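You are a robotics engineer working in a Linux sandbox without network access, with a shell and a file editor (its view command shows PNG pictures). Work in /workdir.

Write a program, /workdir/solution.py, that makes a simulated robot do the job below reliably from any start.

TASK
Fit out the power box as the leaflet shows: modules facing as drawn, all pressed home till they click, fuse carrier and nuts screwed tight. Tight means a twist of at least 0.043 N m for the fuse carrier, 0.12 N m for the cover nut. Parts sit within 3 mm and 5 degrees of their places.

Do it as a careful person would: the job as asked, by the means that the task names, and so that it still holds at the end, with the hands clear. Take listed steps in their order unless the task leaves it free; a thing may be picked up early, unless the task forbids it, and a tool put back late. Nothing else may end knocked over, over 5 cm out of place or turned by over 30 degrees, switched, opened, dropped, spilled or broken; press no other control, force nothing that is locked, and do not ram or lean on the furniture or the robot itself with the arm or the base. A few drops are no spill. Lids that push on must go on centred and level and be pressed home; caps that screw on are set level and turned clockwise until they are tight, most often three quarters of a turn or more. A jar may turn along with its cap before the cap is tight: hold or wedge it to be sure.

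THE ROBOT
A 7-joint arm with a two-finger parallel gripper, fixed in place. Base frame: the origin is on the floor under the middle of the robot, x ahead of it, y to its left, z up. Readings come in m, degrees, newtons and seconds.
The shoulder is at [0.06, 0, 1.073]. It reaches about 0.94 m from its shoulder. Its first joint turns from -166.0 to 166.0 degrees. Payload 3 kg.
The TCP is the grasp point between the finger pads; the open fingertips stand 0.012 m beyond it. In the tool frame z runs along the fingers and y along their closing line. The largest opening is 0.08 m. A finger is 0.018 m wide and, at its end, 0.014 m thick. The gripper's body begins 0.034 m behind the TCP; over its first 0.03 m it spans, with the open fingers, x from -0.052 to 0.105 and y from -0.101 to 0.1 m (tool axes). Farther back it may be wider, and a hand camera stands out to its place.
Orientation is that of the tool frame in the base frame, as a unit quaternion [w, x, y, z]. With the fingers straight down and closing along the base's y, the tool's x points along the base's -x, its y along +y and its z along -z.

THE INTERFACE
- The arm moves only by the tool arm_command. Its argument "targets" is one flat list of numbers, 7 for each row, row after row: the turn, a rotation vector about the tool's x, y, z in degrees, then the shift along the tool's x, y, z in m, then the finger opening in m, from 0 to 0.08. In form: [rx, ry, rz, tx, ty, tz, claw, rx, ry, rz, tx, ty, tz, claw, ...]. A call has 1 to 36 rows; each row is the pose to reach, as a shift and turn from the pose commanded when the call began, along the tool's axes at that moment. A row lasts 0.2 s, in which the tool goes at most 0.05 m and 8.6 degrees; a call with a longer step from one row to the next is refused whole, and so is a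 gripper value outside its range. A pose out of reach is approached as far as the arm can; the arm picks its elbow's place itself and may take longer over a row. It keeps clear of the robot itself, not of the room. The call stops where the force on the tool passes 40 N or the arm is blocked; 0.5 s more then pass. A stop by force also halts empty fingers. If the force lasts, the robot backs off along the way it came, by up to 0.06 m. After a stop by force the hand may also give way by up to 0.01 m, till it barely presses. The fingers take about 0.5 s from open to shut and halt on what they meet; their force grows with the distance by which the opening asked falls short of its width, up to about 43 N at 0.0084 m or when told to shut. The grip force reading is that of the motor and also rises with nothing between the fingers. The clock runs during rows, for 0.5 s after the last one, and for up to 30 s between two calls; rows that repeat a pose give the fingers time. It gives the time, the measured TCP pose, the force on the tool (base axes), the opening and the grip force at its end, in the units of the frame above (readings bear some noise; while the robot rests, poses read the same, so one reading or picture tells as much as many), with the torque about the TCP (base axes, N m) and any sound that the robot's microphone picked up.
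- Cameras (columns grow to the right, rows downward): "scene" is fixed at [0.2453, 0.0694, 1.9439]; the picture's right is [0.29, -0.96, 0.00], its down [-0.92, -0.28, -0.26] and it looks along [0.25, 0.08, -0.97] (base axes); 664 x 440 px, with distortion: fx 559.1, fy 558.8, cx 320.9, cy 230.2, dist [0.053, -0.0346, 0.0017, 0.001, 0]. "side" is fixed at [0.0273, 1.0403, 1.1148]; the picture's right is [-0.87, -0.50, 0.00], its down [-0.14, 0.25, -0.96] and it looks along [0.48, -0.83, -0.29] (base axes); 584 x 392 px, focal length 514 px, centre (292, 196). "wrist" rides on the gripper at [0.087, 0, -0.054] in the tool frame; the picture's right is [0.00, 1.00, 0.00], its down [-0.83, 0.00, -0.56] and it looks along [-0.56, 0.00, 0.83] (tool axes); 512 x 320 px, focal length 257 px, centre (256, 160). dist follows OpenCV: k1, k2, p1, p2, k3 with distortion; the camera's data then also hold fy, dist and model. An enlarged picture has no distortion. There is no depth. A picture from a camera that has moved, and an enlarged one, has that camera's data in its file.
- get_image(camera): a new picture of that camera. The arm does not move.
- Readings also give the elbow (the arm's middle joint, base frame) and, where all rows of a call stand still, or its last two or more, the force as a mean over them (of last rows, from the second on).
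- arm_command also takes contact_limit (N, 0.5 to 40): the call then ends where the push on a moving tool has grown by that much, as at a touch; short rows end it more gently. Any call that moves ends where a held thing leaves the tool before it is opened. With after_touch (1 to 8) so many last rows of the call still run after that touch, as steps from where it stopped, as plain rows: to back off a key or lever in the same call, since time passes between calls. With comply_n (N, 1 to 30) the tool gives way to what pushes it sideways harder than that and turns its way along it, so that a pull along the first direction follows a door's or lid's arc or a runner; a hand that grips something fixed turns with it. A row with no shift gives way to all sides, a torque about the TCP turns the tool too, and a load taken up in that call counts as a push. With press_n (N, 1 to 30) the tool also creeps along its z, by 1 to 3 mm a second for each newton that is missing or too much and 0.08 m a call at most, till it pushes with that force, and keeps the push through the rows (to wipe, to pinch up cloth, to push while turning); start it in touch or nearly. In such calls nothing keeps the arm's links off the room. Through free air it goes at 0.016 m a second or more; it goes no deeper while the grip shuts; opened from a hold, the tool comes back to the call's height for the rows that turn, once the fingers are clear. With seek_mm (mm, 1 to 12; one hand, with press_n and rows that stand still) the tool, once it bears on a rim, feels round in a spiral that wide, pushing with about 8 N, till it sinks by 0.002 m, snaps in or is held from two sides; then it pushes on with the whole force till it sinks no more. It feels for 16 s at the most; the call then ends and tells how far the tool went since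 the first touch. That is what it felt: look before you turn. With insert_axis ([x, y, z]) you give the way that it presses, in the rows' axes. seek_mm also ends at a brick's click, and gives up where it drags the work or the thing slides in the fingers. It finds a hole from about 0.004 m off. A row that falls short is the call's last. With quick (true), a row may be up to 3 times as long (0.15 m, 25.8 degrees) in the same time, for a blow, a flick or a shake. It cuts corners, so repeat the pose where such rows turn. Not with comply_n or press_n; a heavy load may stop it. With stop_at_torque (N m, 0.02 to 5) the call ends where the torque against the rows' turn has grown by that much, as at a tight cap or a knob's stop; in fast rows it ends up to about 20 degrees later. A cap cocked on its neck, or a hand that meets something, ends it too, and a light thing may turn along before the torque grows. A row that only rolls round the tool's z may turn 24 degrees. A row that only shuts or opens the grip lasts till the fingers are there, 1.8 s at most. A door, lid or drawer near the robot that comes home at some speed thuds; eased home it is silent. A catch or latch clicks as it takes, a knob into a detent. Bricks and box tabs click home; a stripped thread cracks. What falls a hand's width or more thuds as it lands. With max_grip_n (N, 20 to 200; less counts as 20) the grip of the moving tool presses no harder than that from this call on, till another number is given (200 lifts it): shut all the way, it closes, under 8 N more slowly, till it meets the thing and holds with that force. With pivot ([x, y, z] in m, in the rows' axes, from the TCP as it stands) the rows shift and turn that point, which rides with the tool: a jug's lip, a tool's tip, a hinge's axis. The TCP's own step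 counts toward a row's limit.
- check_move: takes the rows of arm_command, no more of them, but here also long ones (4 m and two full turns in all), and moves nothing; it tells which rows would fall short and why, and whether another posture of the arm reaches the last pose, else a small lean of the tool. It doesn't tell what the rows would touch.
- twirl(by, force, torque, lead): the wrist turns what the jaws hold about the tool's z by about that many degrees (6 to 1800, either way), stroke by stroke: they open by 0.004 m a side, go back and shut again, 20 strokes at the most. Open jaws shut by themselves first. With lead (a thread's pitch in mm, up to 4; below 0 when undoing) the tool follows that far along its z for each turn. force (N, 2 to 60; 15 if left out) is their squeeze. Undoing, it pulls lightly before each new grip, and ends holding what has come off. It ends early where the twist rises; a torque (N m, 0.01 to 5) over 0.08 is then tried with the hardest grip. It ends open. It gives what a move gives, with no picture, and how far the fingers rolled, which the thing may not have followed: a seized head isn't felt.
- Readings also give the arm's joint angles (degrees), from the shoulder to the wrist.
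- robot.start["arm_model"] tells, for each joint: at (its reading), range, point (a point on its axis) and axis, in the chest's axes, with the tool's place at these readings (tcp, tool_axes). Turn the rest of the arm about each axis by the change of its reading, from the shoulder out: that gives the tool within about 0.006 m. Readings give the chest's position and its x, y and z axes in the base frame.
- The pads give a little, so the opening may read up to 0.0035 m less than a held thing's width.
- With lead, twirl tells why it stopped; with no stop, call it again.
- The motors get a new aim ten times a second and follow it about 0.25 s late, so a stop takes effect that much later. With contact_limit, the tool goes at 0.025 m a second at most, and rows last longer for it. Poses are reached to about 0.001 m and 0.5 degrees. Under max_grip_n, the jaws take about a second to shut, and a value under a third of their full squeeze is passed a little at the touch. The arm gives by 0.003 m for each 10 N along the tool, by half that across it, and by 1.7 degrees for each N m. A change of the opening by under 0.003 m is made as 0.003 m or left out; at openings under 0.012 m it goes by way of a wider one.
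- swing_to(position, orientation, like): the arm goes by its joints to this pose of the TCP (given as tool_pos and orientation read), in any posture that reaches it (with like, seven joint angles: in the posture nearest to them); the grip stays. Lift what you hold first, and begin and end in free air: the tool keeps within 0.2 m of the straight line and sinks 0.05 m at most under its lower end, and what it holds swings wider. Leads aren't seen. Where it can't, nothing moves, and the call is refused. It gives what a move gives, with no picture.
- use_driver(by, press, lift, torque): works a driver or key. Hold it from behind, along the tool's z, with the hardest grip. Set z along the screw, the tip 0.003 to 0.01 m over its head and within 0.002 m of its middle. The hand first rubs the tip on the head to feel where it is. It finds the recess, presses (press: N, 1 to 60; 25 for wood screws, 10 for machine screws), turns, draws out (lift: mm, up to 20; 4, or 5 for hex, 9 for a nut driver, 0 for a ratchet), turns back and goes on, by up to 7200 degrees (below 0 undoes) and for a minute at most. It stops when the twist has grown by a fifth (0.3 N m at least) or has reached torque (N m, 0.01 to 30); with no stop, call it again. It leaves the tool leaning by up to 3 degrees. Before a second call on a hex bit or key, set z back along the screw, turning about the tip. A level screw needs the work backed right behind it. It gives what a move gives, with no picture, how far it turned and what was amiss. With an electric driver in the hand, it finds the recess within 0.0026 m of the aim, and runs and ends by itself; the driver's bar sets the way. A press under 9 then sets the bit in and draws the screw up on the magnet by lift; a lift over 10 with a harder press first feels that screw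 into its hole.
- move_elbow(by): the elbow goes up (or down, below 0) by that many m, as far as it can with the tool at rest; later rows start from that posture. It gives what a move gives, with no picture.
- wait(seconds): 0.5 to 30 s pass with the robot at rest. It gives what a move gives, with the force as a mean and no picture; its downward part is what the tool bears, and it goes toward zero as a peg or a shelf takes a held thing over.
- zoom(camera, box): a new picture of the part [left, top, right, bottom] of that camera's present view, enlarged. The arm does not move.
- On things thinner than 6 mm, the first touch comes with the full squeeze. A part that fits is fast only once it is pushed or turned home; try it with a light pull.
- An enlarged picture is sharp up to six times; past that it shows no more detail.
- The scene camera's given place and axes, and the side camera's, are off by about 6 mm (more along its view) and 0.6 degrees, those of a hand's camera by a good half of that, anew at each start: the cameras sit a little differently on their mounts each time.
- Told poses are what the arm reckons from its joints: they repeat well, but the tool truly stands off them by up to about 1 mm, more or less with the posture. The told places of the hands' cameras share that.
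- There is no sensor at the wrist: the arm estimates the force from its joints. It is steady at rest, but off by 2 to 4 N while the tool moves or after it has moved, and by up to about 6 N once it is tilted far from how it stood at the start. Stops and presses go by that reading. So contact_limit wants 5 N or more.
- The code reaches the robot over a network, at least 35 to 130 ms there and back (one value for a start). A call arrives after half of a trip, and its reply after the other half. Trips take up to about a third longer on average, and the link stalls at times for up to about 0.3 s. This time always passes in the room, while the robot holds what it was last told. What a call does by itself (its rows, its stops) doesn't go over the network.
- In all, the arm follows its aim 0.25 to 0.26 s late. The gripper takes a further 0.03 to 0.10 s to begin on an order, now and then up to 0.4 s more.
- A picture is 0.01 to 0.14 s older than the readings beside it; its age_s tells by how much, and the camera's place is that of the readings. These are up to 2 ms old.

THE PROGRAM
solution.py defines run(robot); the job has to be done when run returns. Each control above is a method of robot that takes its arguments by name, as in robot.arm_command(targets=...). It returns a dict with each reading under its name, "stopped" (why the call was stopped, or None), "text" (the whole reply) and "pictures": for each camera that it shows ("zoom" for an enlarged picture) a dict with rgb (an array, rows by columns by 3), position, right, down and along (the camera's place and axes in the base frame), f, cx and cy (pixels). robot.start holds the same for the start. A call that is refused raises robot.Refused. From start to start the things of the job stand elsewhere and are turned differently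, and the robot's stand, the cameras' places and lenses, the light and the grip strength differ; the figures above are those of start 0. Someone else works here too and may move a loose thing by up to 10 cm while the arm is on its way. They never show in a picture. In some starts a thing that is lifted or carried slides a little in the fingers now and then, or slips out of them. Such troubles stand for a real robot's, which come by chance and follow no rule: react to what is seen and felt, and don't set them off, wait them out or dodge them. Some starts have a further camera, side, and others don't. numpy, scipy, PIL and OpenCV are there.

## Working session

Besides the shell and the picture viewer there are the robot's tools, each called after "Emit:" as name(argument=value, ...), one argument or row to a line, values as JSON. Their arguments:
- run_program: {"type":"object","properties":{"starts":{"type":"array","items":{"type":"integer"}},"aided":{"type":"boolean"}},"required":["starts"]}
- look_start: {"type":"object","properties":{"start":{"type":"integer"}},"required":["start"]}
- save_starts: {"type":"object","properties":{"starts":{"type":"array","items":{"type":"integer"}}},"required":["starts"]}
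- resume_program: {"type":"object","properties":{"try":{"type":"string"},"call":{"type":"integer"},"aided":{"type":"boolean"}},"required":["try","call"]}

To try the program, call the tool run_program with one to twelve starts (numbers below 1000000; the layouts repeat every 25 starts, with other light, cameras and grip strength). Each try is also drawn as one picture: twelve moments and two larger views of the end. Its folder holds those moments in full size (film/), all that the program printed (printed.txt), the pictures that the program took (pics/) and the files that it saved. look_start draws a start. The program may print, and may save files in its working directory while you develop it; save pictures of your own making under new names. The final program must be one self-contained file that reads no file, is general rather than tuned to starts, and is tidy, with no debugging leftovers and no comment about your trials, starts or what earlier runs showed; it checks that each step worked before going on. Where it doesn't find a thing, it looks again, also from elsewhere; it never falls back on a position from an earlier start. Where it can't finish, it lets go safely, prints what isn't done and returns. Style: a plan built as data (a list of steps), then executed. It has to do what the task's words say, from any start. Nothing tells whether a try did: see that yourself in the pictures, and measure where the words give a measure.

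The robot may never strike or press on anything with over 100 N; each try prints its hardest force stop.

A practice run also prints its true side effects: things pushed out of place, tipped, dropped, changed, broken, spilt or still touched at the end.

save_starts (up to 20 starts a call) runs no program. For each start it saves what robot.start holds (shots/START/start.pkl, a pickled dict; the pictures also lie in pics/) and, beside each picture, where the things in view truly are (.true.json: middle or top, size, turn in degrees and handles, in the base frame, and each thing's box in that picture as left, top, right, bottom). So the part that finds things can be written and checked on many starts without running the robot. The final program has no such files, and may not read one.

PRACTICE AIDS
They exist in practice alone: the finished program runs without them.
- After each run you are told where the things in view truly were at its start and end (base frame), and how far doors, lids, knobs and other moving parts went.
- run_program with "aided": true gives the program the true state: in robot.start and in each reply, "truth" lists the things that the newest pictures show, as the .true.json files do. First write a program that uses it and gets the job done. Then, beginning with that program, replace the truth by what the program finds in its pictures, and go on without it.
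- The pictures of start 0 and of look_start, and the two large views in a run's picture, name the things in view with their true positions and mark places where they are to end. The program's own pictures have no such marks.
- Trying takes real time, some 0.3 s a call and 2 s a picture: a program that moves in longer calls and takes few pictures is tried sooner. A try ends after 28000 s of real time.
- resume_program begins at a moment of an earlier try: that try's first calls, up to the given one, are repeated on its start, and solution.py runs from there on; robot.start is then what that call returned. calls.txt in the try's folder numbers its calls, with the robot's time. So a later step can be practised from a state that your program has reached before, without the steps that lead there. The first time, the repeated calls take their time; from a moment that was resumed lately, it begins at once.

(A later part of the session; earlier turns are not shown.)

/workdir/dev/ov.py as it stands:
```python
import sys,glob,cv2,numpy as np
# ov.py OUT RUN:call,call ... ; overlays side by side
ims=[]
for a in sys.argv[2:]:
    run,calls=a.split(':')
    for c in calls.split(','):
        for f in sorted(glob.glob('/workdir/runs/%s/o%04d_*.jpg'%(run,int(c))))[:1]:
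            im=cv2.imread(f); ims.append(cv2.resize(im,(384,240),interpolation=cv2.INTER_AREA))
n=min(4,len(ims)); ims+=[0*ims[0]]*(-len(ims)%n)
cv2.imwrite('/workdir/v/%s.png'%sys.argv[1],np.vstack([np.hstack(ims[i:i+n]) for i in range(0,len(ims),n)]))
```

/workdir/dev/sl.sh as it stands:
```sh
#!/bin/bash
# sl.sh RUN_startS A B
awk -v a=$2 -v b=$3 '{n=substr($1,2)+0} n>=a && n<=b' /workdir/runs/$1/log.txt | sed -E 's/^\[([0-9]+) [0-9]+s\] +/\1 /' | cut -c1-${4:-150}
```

View /workdir/v/a.png

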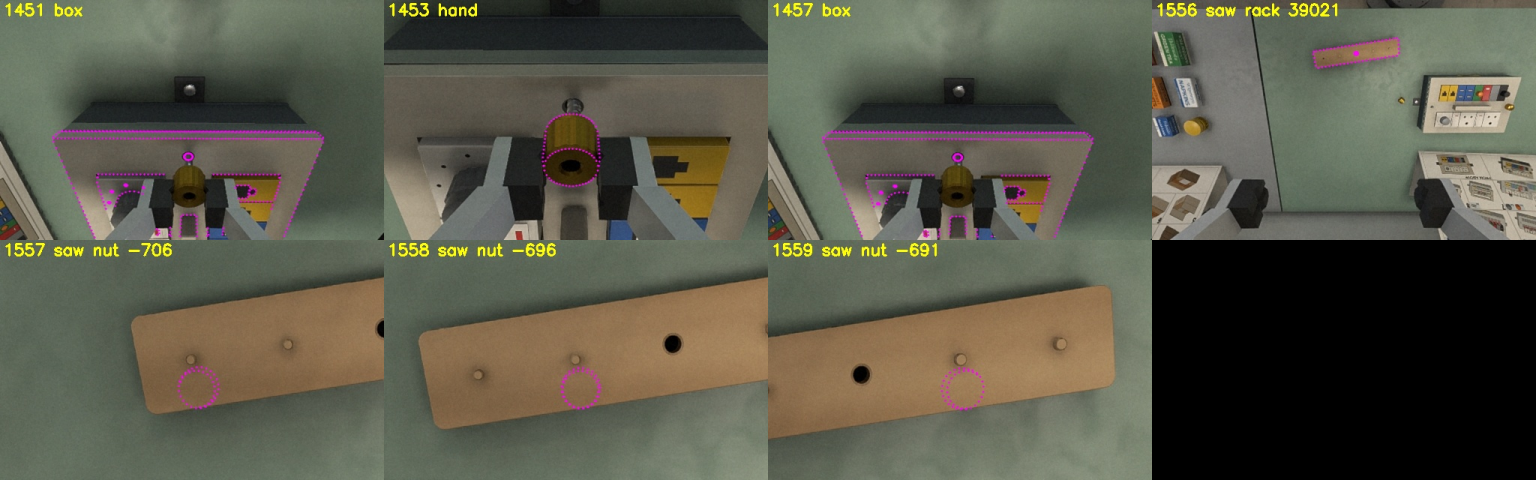

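```bash
cd /workdir && dev/sl.sh 027_start11 1566 1640 130 | grep -E "saw nut|picked|set down|try" | grep -v REJ | head -32; echo; dev/sl.sh 027_start11 713 830 130 | grep -E "saw knob|picked|set down|try" | grep -v REJ | head -32
```

```text
1569 saw nut 1415 [187.0, -11.2, -36.4, -116.2, 89.9, 105.4] 
1573 picked nut width 16.0 of 17.5 pitch 45 cost 1.9
1578 set down [256.4, -3.7, -36.2, -118.6, 89.9, 91.4] pitch 45
1579 saw nut 1390 [256.7, -2.3, -36.3, -114.9, 89.9, 92.4] 
1582 saw nut 1621 [252.2, -0.4, -45.0, 89.9, 0.1, 0.1] 
1585 saw nut 1389 [244.2, 3.6, -36.3, -77.8, 89.9, -54.8] 
1587 saw nut 1359 [256.6, -2.7, -36.3, -112.0, 89.9, 95.3] 
1592 saw nut 1652 [252.3, -0.1, -45.0, 90.2, 0.1, 0.1] 
1595 saw nut 1401 [244.1, 3.7, -36.3, -90.1, 89.9, -66.7] 
1597 saw nut 1344 [256.4, -2.7, -36.3, -101.6, 89.9, 106.1] 
1602 saw nut 1595 [252.3, -0.6, -45.0, 89.6, 0.1, 0.0] 
1605 saw nut 1366 [244.1, 3.5, -36.3, -83.9, 89.9, -60.6] 
1607 saw nut 1363 [256.6, -3.1, -36.3, -104.2, 89.9, 103.3] 
1612 saw nut 1639 [252.5, -0.3, -45.0, 90.3, 0.1, 0.1] 
1612 nut, try 5: the nut could not be brought into the hand
1622 saw nut 1596 [257.4, -3.2, -36.5, -137.0, 89.9, 71.4] 
1630 saw nut 1299 [244.5, 3.7, -36.5, -116.4, 89.9, -88.0] 
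1633 saw nut 1624 [256.9, -3.1, -36.0, -31.6, 87.2, 177.8] 
1636 saw nut 1304 [244.7, 3.6, -36.5, -119.8, 89.9, -91.5] 
1639 saw nut 1617 [249.1, 1.5, -45.2, 89.8, 0.1, 0.0] 

713 knob, try 1: injected drop
732 saw knob 603 [68.2, 1.1, 10.1, -130.5, 89.9, -134.1] 
752 saw knob 629 [69.5, 1.8, 8.6, -119.1, 89.9, -121.6] 
773 saw knob 580 [67.9, 1.4, 8.6, -120.5, 89.9, -123.8] 
793 saw knob 603 [68.0, 1.3, 8.6, -126.3, 89.9, -129.8] 
814 saw knob 702 [68.1, 0.9, 11.6, -125.0, 89.9, -126.9] 
```

```bash
cd /workdir && dev/sl.sh 027_start11 732 737 130 | grep -v "odd sw"; python dev/ov.py a 027_start11:1440,1442,1482,1485,1502,1514,1517,1569,1579,1582,1585,1587,732,734,735,755
```

```text
732 saw knob 603 [68.2, 1.1, 10.1, -130.5, 89.9, -134.1] 
732 SURVEY () missing []
732 STEP 15 knob real 2025
734 saw knob 309 [82.8, 3.3, 10.1, -121.5, 89.9, 51.0] REJECTED
737 saw cover 31919 [292.5, 75.4, -45.0, 173.5, -0.0, 0.1] 
737 saw rack 37490 [324.1, -144.1, -17.0, -172.0, -0.1, 0.1] 
```

View /workdir/v/a.png

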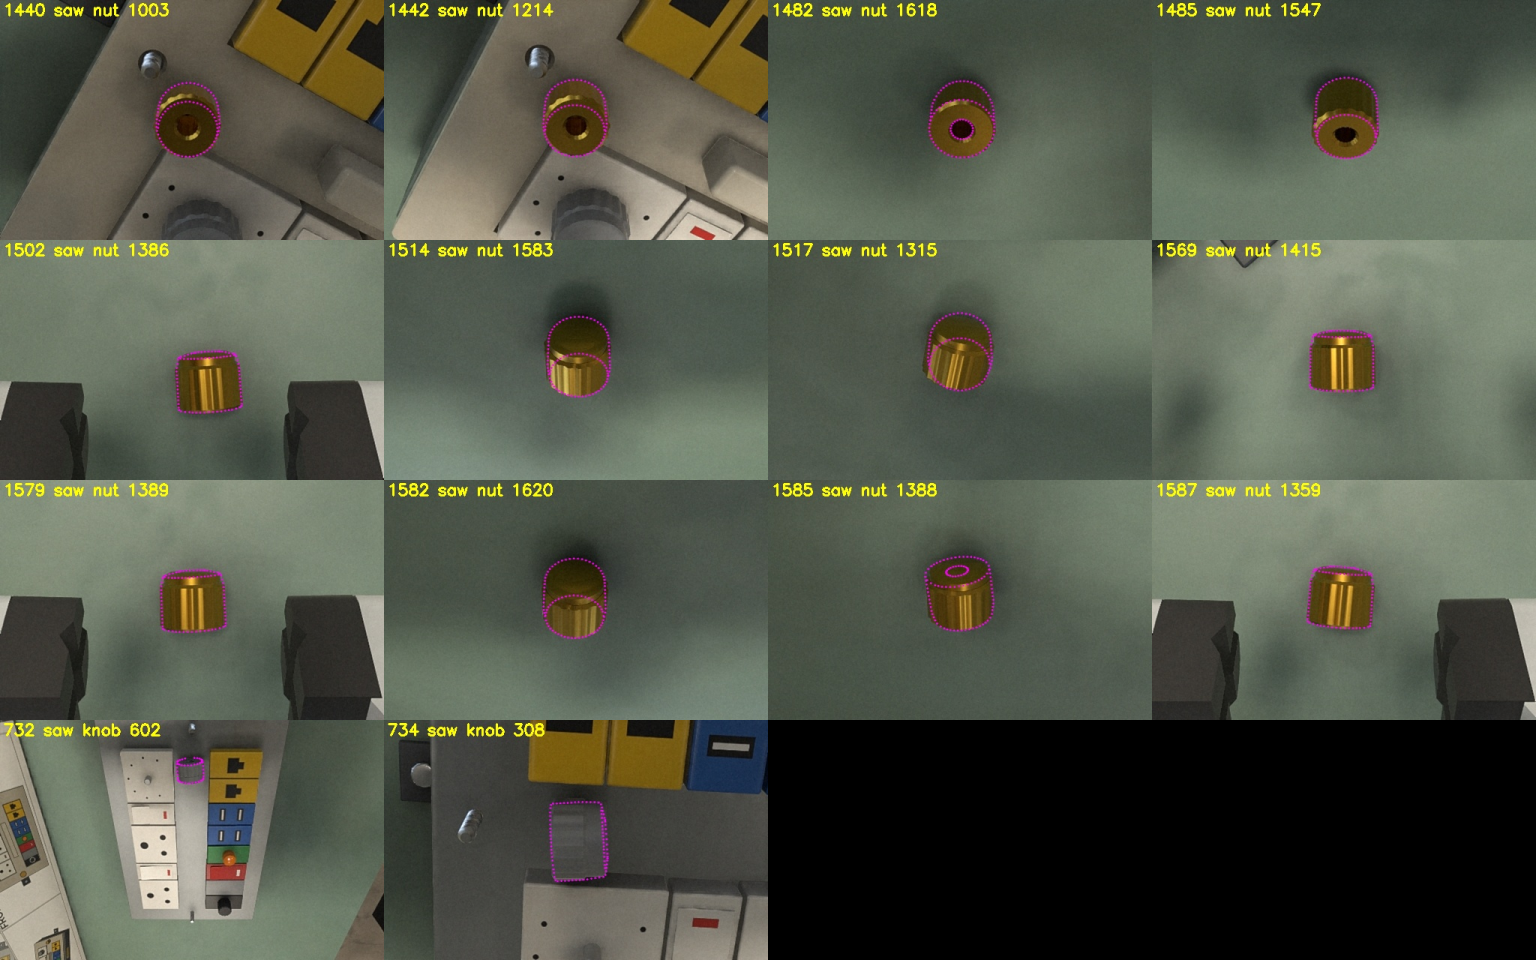

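```bash
cd /workdir && dev/sl.sh 027_start1 199 330 130 | grep -E "saw switch|picked|set down|try|DROP|SURVEY" | head -12; echo; dev/sl.sh 027_start7 305 380 130 | grep -E "saw blank|saw fuse|picked|set down|try|DROP|SURVEY" | head -8;  dev/sl.sh 027_start7 1000 1900 130 | grep -E "saw blank|saw fuse|picked|set down|try|DROP" | grep -v REJ| head -12; echo; dev/sl.sh 027_start7 2298 2380 130 | grep -E "saw lens|picked|set down|try|DROP" | grep -v REJ| head -8; for s in 1 2 6 8; do grep -A40 "DROP cover" runs/027_start$s/log.txt | grep -E "saw cover|DROP" | head -4 | cut -c1-110; done
```

```text
199 switch, try 1: injected drop
208 saw switch 230 [331.9, 332.7, -26.4, -175.1, -0.2, 0.1] REJECTED
220 saw switch 1080 [-369.9, 234.5, -24.3, -110.5, -0.1, -0.2] 
224 SURVEY () missing []
236 saw switch 224 [331.9, 334.6, -26.4, -175.2, -0.1, 0.1] REJECTED
248 saw switch 1360 [-369.8, 234.4, -24.3, 69.4, 0.0, 0.2] 
252 SURVEY (0.0, 0.75) missing []
277 saw switch 1015 [-370.0, 234.8, -24.3, -110.6, -0.0, -0.2] 
282 SURVEY (0.0, 0.75) missing []
294 saw switch 227 [331.6, 337.6, -26.4, -175.2, -0.1, 0.1] REJECTED
306 saw switch 1118 [-370.0, 234.6, -24.3, -110.7, -0.1, -0.1] 
310 SURVEY (0.0, 0.75) missing []

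307 picked blank width 44.0 of 45.0 pitch -0 cost 0.5
309 DROP blank [-52.2, -31.2, 40.3, 162.8, 0.2, 0.1]
310 blank, try 1: injected drop
335 saw blank 459 [-69.3, -37.7, -0.9, 177.7, 80.9, 0.7] REJECTED
343 SURVEY () missing ['blank']
367 saw blank 477 [-69.3, -37.8, -0.9, -2.6, -80.9, -0.6] REJECTED
375 SURVEY (0.0, 0.75) missing ['blank']
1009 saw blank 1288 [-310.6, -270.9, -33.1, -90.2, 80.9, -0.5] 
1130 saw blank 1361 [-309.0, -271.1, -33.1, 89.8, -80.9, 0.5] 
1249 saw blank 1277 [-309.1, -270.9, -33.1, -90.3, 80.9, -0.5] 
1361 saw blank 1374 [-307.4, -271.4, -33.1, -90.8, 80.9, -0.7] 
1487 saw blank 1356 [-300.3, -270.9, -33.1, -90.2, 80.9, -0.6] 
1604 saw blank 1328 [-309.4, -271.1, -33.1, -90.3, 80.9, -0.5] 
1728 saw blank 1159 [-299.1, -271.0, -33.1, -90.5, 80.9, -0.5] 
1861 blank, try 4: the blank is not to be found
1886 saw blank 828 [-68.1, -37.7, 3.6, 177.4, 80.9, 0.7] 
1888 saw blank 1292 [-64.5, -23.9, 3.5, 177.0, 80.9, 0.6] 
1890 saw blank 923 [-69.8, -30.6, 3.5, 177.0, 80.9, 0.6] 
1894 picked blank width 0.0 of 44.2 pitch -0 cost 2.6

2298 DROP lens [-6.0, -27.2, 37.6, -91.0, 0.2, 0.2]
2299 lens, try 1: injected drop
2315 saw lens 671 [73.0, -37.7, 17.2, -9.7, 87.5, -2.5] 
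2332 saw lens 635 [69.6, -37.2, 15.7, -140.0, 89.8, -135.2] 
2332 lens, try 2: there is no way to take the lens
2348 saw lens 710 [74.0, -37.4, 15.7, -9.8, 88.0, -3.1] 
2348 lens, try 3: there is no way to take the lens
2364 saw lens 531 [-7.8, -30.3, 23.1, 134.8, 0.0, -179.9] 
[1862 3284s] DROP cover [-82.7, -66.6, 49.6, -157.5, 0.2, -0.1]
[1884 3307s]    saw cover 13478 [-88.5, -88.9, -45.0, -167.0, -0.2, 0.0] 
[812 1429s] DROP cover [-88.8, -10.0, 49.4, -151.7, 0.1, -0.1]
[824 1443s]    saw cover 12778 [-156.3, -28.5, -45.0, -159.5, -0.0, -0.1] 
[840 1468s]    saw cover 13175 [-156.0, -28.5, -45.0, -159.5, -0.0, -0.1] 
[856 1492s]    saw cover 13734 [-157.7, -23.7, -45.0, -156.5, -0.0, -0.1] 
[787 1394s] DROP cover [-34.4, -82.6, 50.2, 165.1, -0.4, 0.1]
[810 1414s]    saw cover 15477 [-48.7, -86.1, -45.0, 175.0, -0.1, 0.1] 
[788 1377s] DROP cover [-74.7, 4.6, 49.5, 172.4, 0.2, 0.2]
[799 1391s]    saw cover 12163 [-97.7, 17.7, -45.0, 170.4, -0.0, -0.1] 
[822 1414s]    saw cover 12065 [-97.2, 17.9, -45.0, 170.3, -0.0, -0.1] 
```

```bash
cd /workdir && dev/sl.sh 027_start1 196 228 110 | grep -v -E "odd sw" | tail -n 26 | cut -c1-75; grep -E "saw switch" runs/027_start1/log.txt | awk '{n=substr($1,2)+0} n>330' | grep -v -E "\-3[67][0-9]\.[0-9], 23" | grep -v REJ | head -5 | cut -c1-100; python dev/ov.py a 027_start1:220,226,248,1884 027_start7:335,1009,1886,1888
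```

```text
196 picked switch width 43.9 of 45.0 pitch -0 cost 0.3
198 DROP switch [13.4, 23.3, 39.3, 9.3, 0.2, -0.3]
199 switch, try 1: injected drop
199 WITHDRAW None 0.0798 [13.2, 23.2, 52.5, -170.6, -0.1, -179.8]
203 saw cover 35377 [325.1, 12.8, -45.0, 177.5, -0.1, 0.1] 
203 saw rack 38299 [315.7, -183.3, -17.0, -164.4, -0.2, 0.0] 
204 saw nut 960 [401.9, -159.0, -17.3, 134.8, -0.0, 0.2] 
205 saw nut 980 [358.4, -171.6, -17.1, 134.7, -0.1, 0.2] 
206 saw lens 712 [272.2, -195.4, -16.9, 134.6, -0.0, 0.2] 
207 saw knob 992 [228.8, -207.6, -16.7, 135.3, -0.0, 0.2] 
208 saw switch 230 [331.9, 332.7, -26.4, -175.1, -0.2, 0.1] REJECTED
209 saw carrier 932 [153.6, -15.4, -37.4, -152.8, 89.8, -76.6] 
210 saw dimmer 318 [326.1, 279.8, -22.3, -71.1, 80.9, 29.2] REJECTED
213 saw data 7226 [-268.6, 16.1, -33.4, 96.8, -80.7, 0.7] 
214 saw charger 6259 [-422.7, 70.4, -33.1, -106.3, 81.1, 1.4] 
215 saw main switch 6049 [-166.1, 173.6, -33.9, -30.3, -80.8, -0.4] 
216 saw charger 6209 [-336.7, -195.6, -33.0, 163.9, 80.7, 1.2] 
217 saw lamp 5493 [-346.3, -108.2, -33.1, 168.7, 80.7, 1.1] 
218 saw fuse 2500 [-135.0, -179.5, -33.5, 155.7, 80.8, 0.6] 
219 saw blank 2671 [-236.7, 93.4, -33.6, -6.1, 81.0, -0.9] 
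220 saw switch 1080 [-369.9, 234.5, -24.3, -110.5, -0.1, -0.2] 
223 saw data 5021 [-520.6, 13.2, -32.8, 117.8, 81.0, 1.3] 
224 saw dimmer 2844 [-367.3, 248.2, -24.4, -110.5, -0.1, -0.0] 
224 SURVEY () missing []
224 STEP 3 switch real 665
226 saw blank -23 [-369.5, 246.3, -33.5, -106.0, 80.9, -0.8] REJECTED
[1251 2123s]    saw switch 1547 [14.6, 22.5, 33.4, 10.4, 0.2, -0.0] 
[1253 2135s]    saw switch 2113 [14.3, 23.0, 33.4, 9.5, 0.8, -0.2] 
[1263 2155s]    saw switch 2701 [-225.1, -101.7, -25.0, 57.7, 0.3, 0.1] 
[1265 2157s]    saw switch 2870 [-225.0, -101.5, -25.0, 57.6, -0.0, 0.1] 
```

View /workdir/v/a.png

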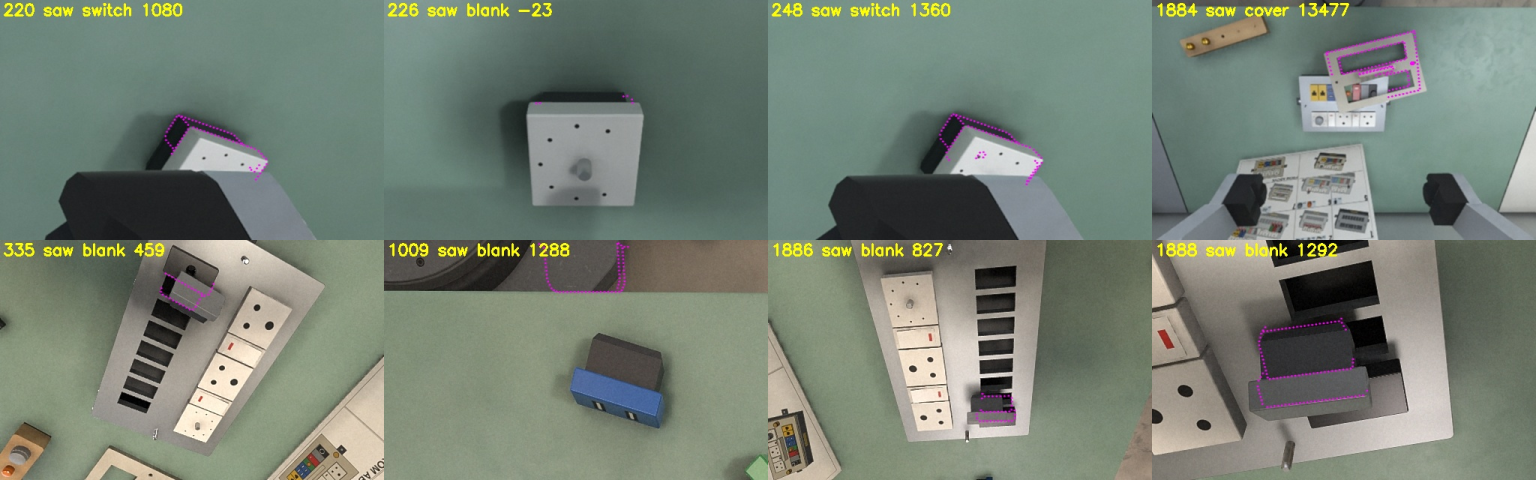

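```bash
cd /workdir && grep -h -E "STEP|SEEK" runs/02[34678]_*/log.txt | awk '/STEP/{k=$5} /SEEK/{sub(/.*SEEK/,""); print k, $0}' | cut -c1-40 | tr '\n' ';'; echo; grep -h CONFIRM runs/02[47]_*/log.txt | awk '{k=$4; v=$5; if(k=="main"){v=$6}; if(!(k in lo)||v<lo[k])lo[k]=v; if(v>hi[k])hi[k]=v; n[k]++} END{for(k in n)printf "%s n%d %d..%d; ",k,n[k],lo[k],hi[k]}'; echo; grep -c -i pop runs/027_*/log.txt | tr '\n' ' '; grep -h "met something\|jaws missed" -B4 runs/027_*/log.txt | grep -E "saw|touch|try" | cut -c1-110 | head -30
```

```text
carrier  [  0.3  -0.7 -14.9] [ 2.  -0.5 ;nut  [ 0.7  1.5 -4.3] [-1.2 -0.4  2.1];switch  [ 0.5  3.4 -6.6] [0.1 1.2 1.8];nut  [-2.   0.2 -5.3] [0.6 1.5 1.6];carrier  [ -1.    1.5 -15.6] [0.5 0.6 0.;carrier  [ -0.8  -0.4 -15.6] [ 0.3 -1.1 ;switch  [-1.   1.4 -3.9] [-1.3  0.2  1.5;carrier  [ 0.  -3.4 -4.6] [-0.7 -0.3  1.;carrier  [ -0.2   1.2 -17.6] [ 6.1 -4.4 ;nut  [-0.9  0.6  0.3] [ 0.2 -2.5 11.3];nut  [ 9.   4.  -8.3] [0.2 0.5 3.8];switch  [-0.9  2.4 -6.8] [ 0.6 -0.7  1.7;lens  [-3.   3.5 -3.5] [1.8 0.5 1.2];carrier  [ -1.1   0.2 -17.1] [0.5 0.7 1.;lens  [-2.1  0.8 -4.8] [1.5 0.1 1.7];knob  [-0.9  0.9 -5.6] [-0.2  1.1  0.8];
switch n38 1310..2812; socket n40 3198..6280; nut n19 1389..1740; main n18 6678..7303; dimmer n18 3550..5711; lens n14 866..976; carrier n15 96..252; data n33 5919..7353; knob n14 288..686; charger n35 4662..6335; blank n18 959..2278; lamp n18 5148..6698; cover n10 27036..39361; fuse n18 618..1210; 
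runs/027_start1/log.txt:0 runs/027_start11/log.txt:0 runs/027_start12/log.txt:0 runs/027_start13/log.txt:0 runs/027_start15/log.txt:0 runs/027_start2/log.txt:0 runs/027_start4/log.txt:0 runs/027_start6/log.txt:0 runs/027_start7/log.txt:0 runs/027_start8/log.txt:0 [580 996s]    saw data 7546 [-403.2, -23.2, -33.8, -15.9, -81.0, 0.7] 
[582 1001s]    touch short by -0.2 [ 0.3 -0.3  0.2]
[583 1002s] data, try 1: the jaws missed the data
[149 259s]    saw socket 5157 [-178.1, -40.6, -25.0, 28.0, -0.1, -0.1] 
[151 264s]    touch short by 10.7 [-0.6  2.1  1.2]
[151 264s] socket, try 1: the hand met something on its way down to the socket
[44 68s]    saw socket 4805 [-234.3, -208.0, -25.1, -26.3, -0.1, 0.0] 
[46 72s]    touch short by 0.1 [-0.6 -1.3 -1.3]
[47 74s] socket, try 1: the jaws missed the socket
[40 65s]    saw socket 5106 [-203.7, 107.5, -24.5, -64.2, 0.0, -0.1] 
[42 70s]    touch short by 0.3 [-1.6 -1.2  1.1]
[43 71s] socket, try 1: the jaws missed the socket
[70 117s]    saw switch 2166 [-244.7, -117.5, -33.7, -76.2, -80.6, -0.5] 
[72 122s]    touch short by 0.3 [ 1.1  1.7 -0.2]
[73 123s] switch, try 1: the jaws missed the switch
```

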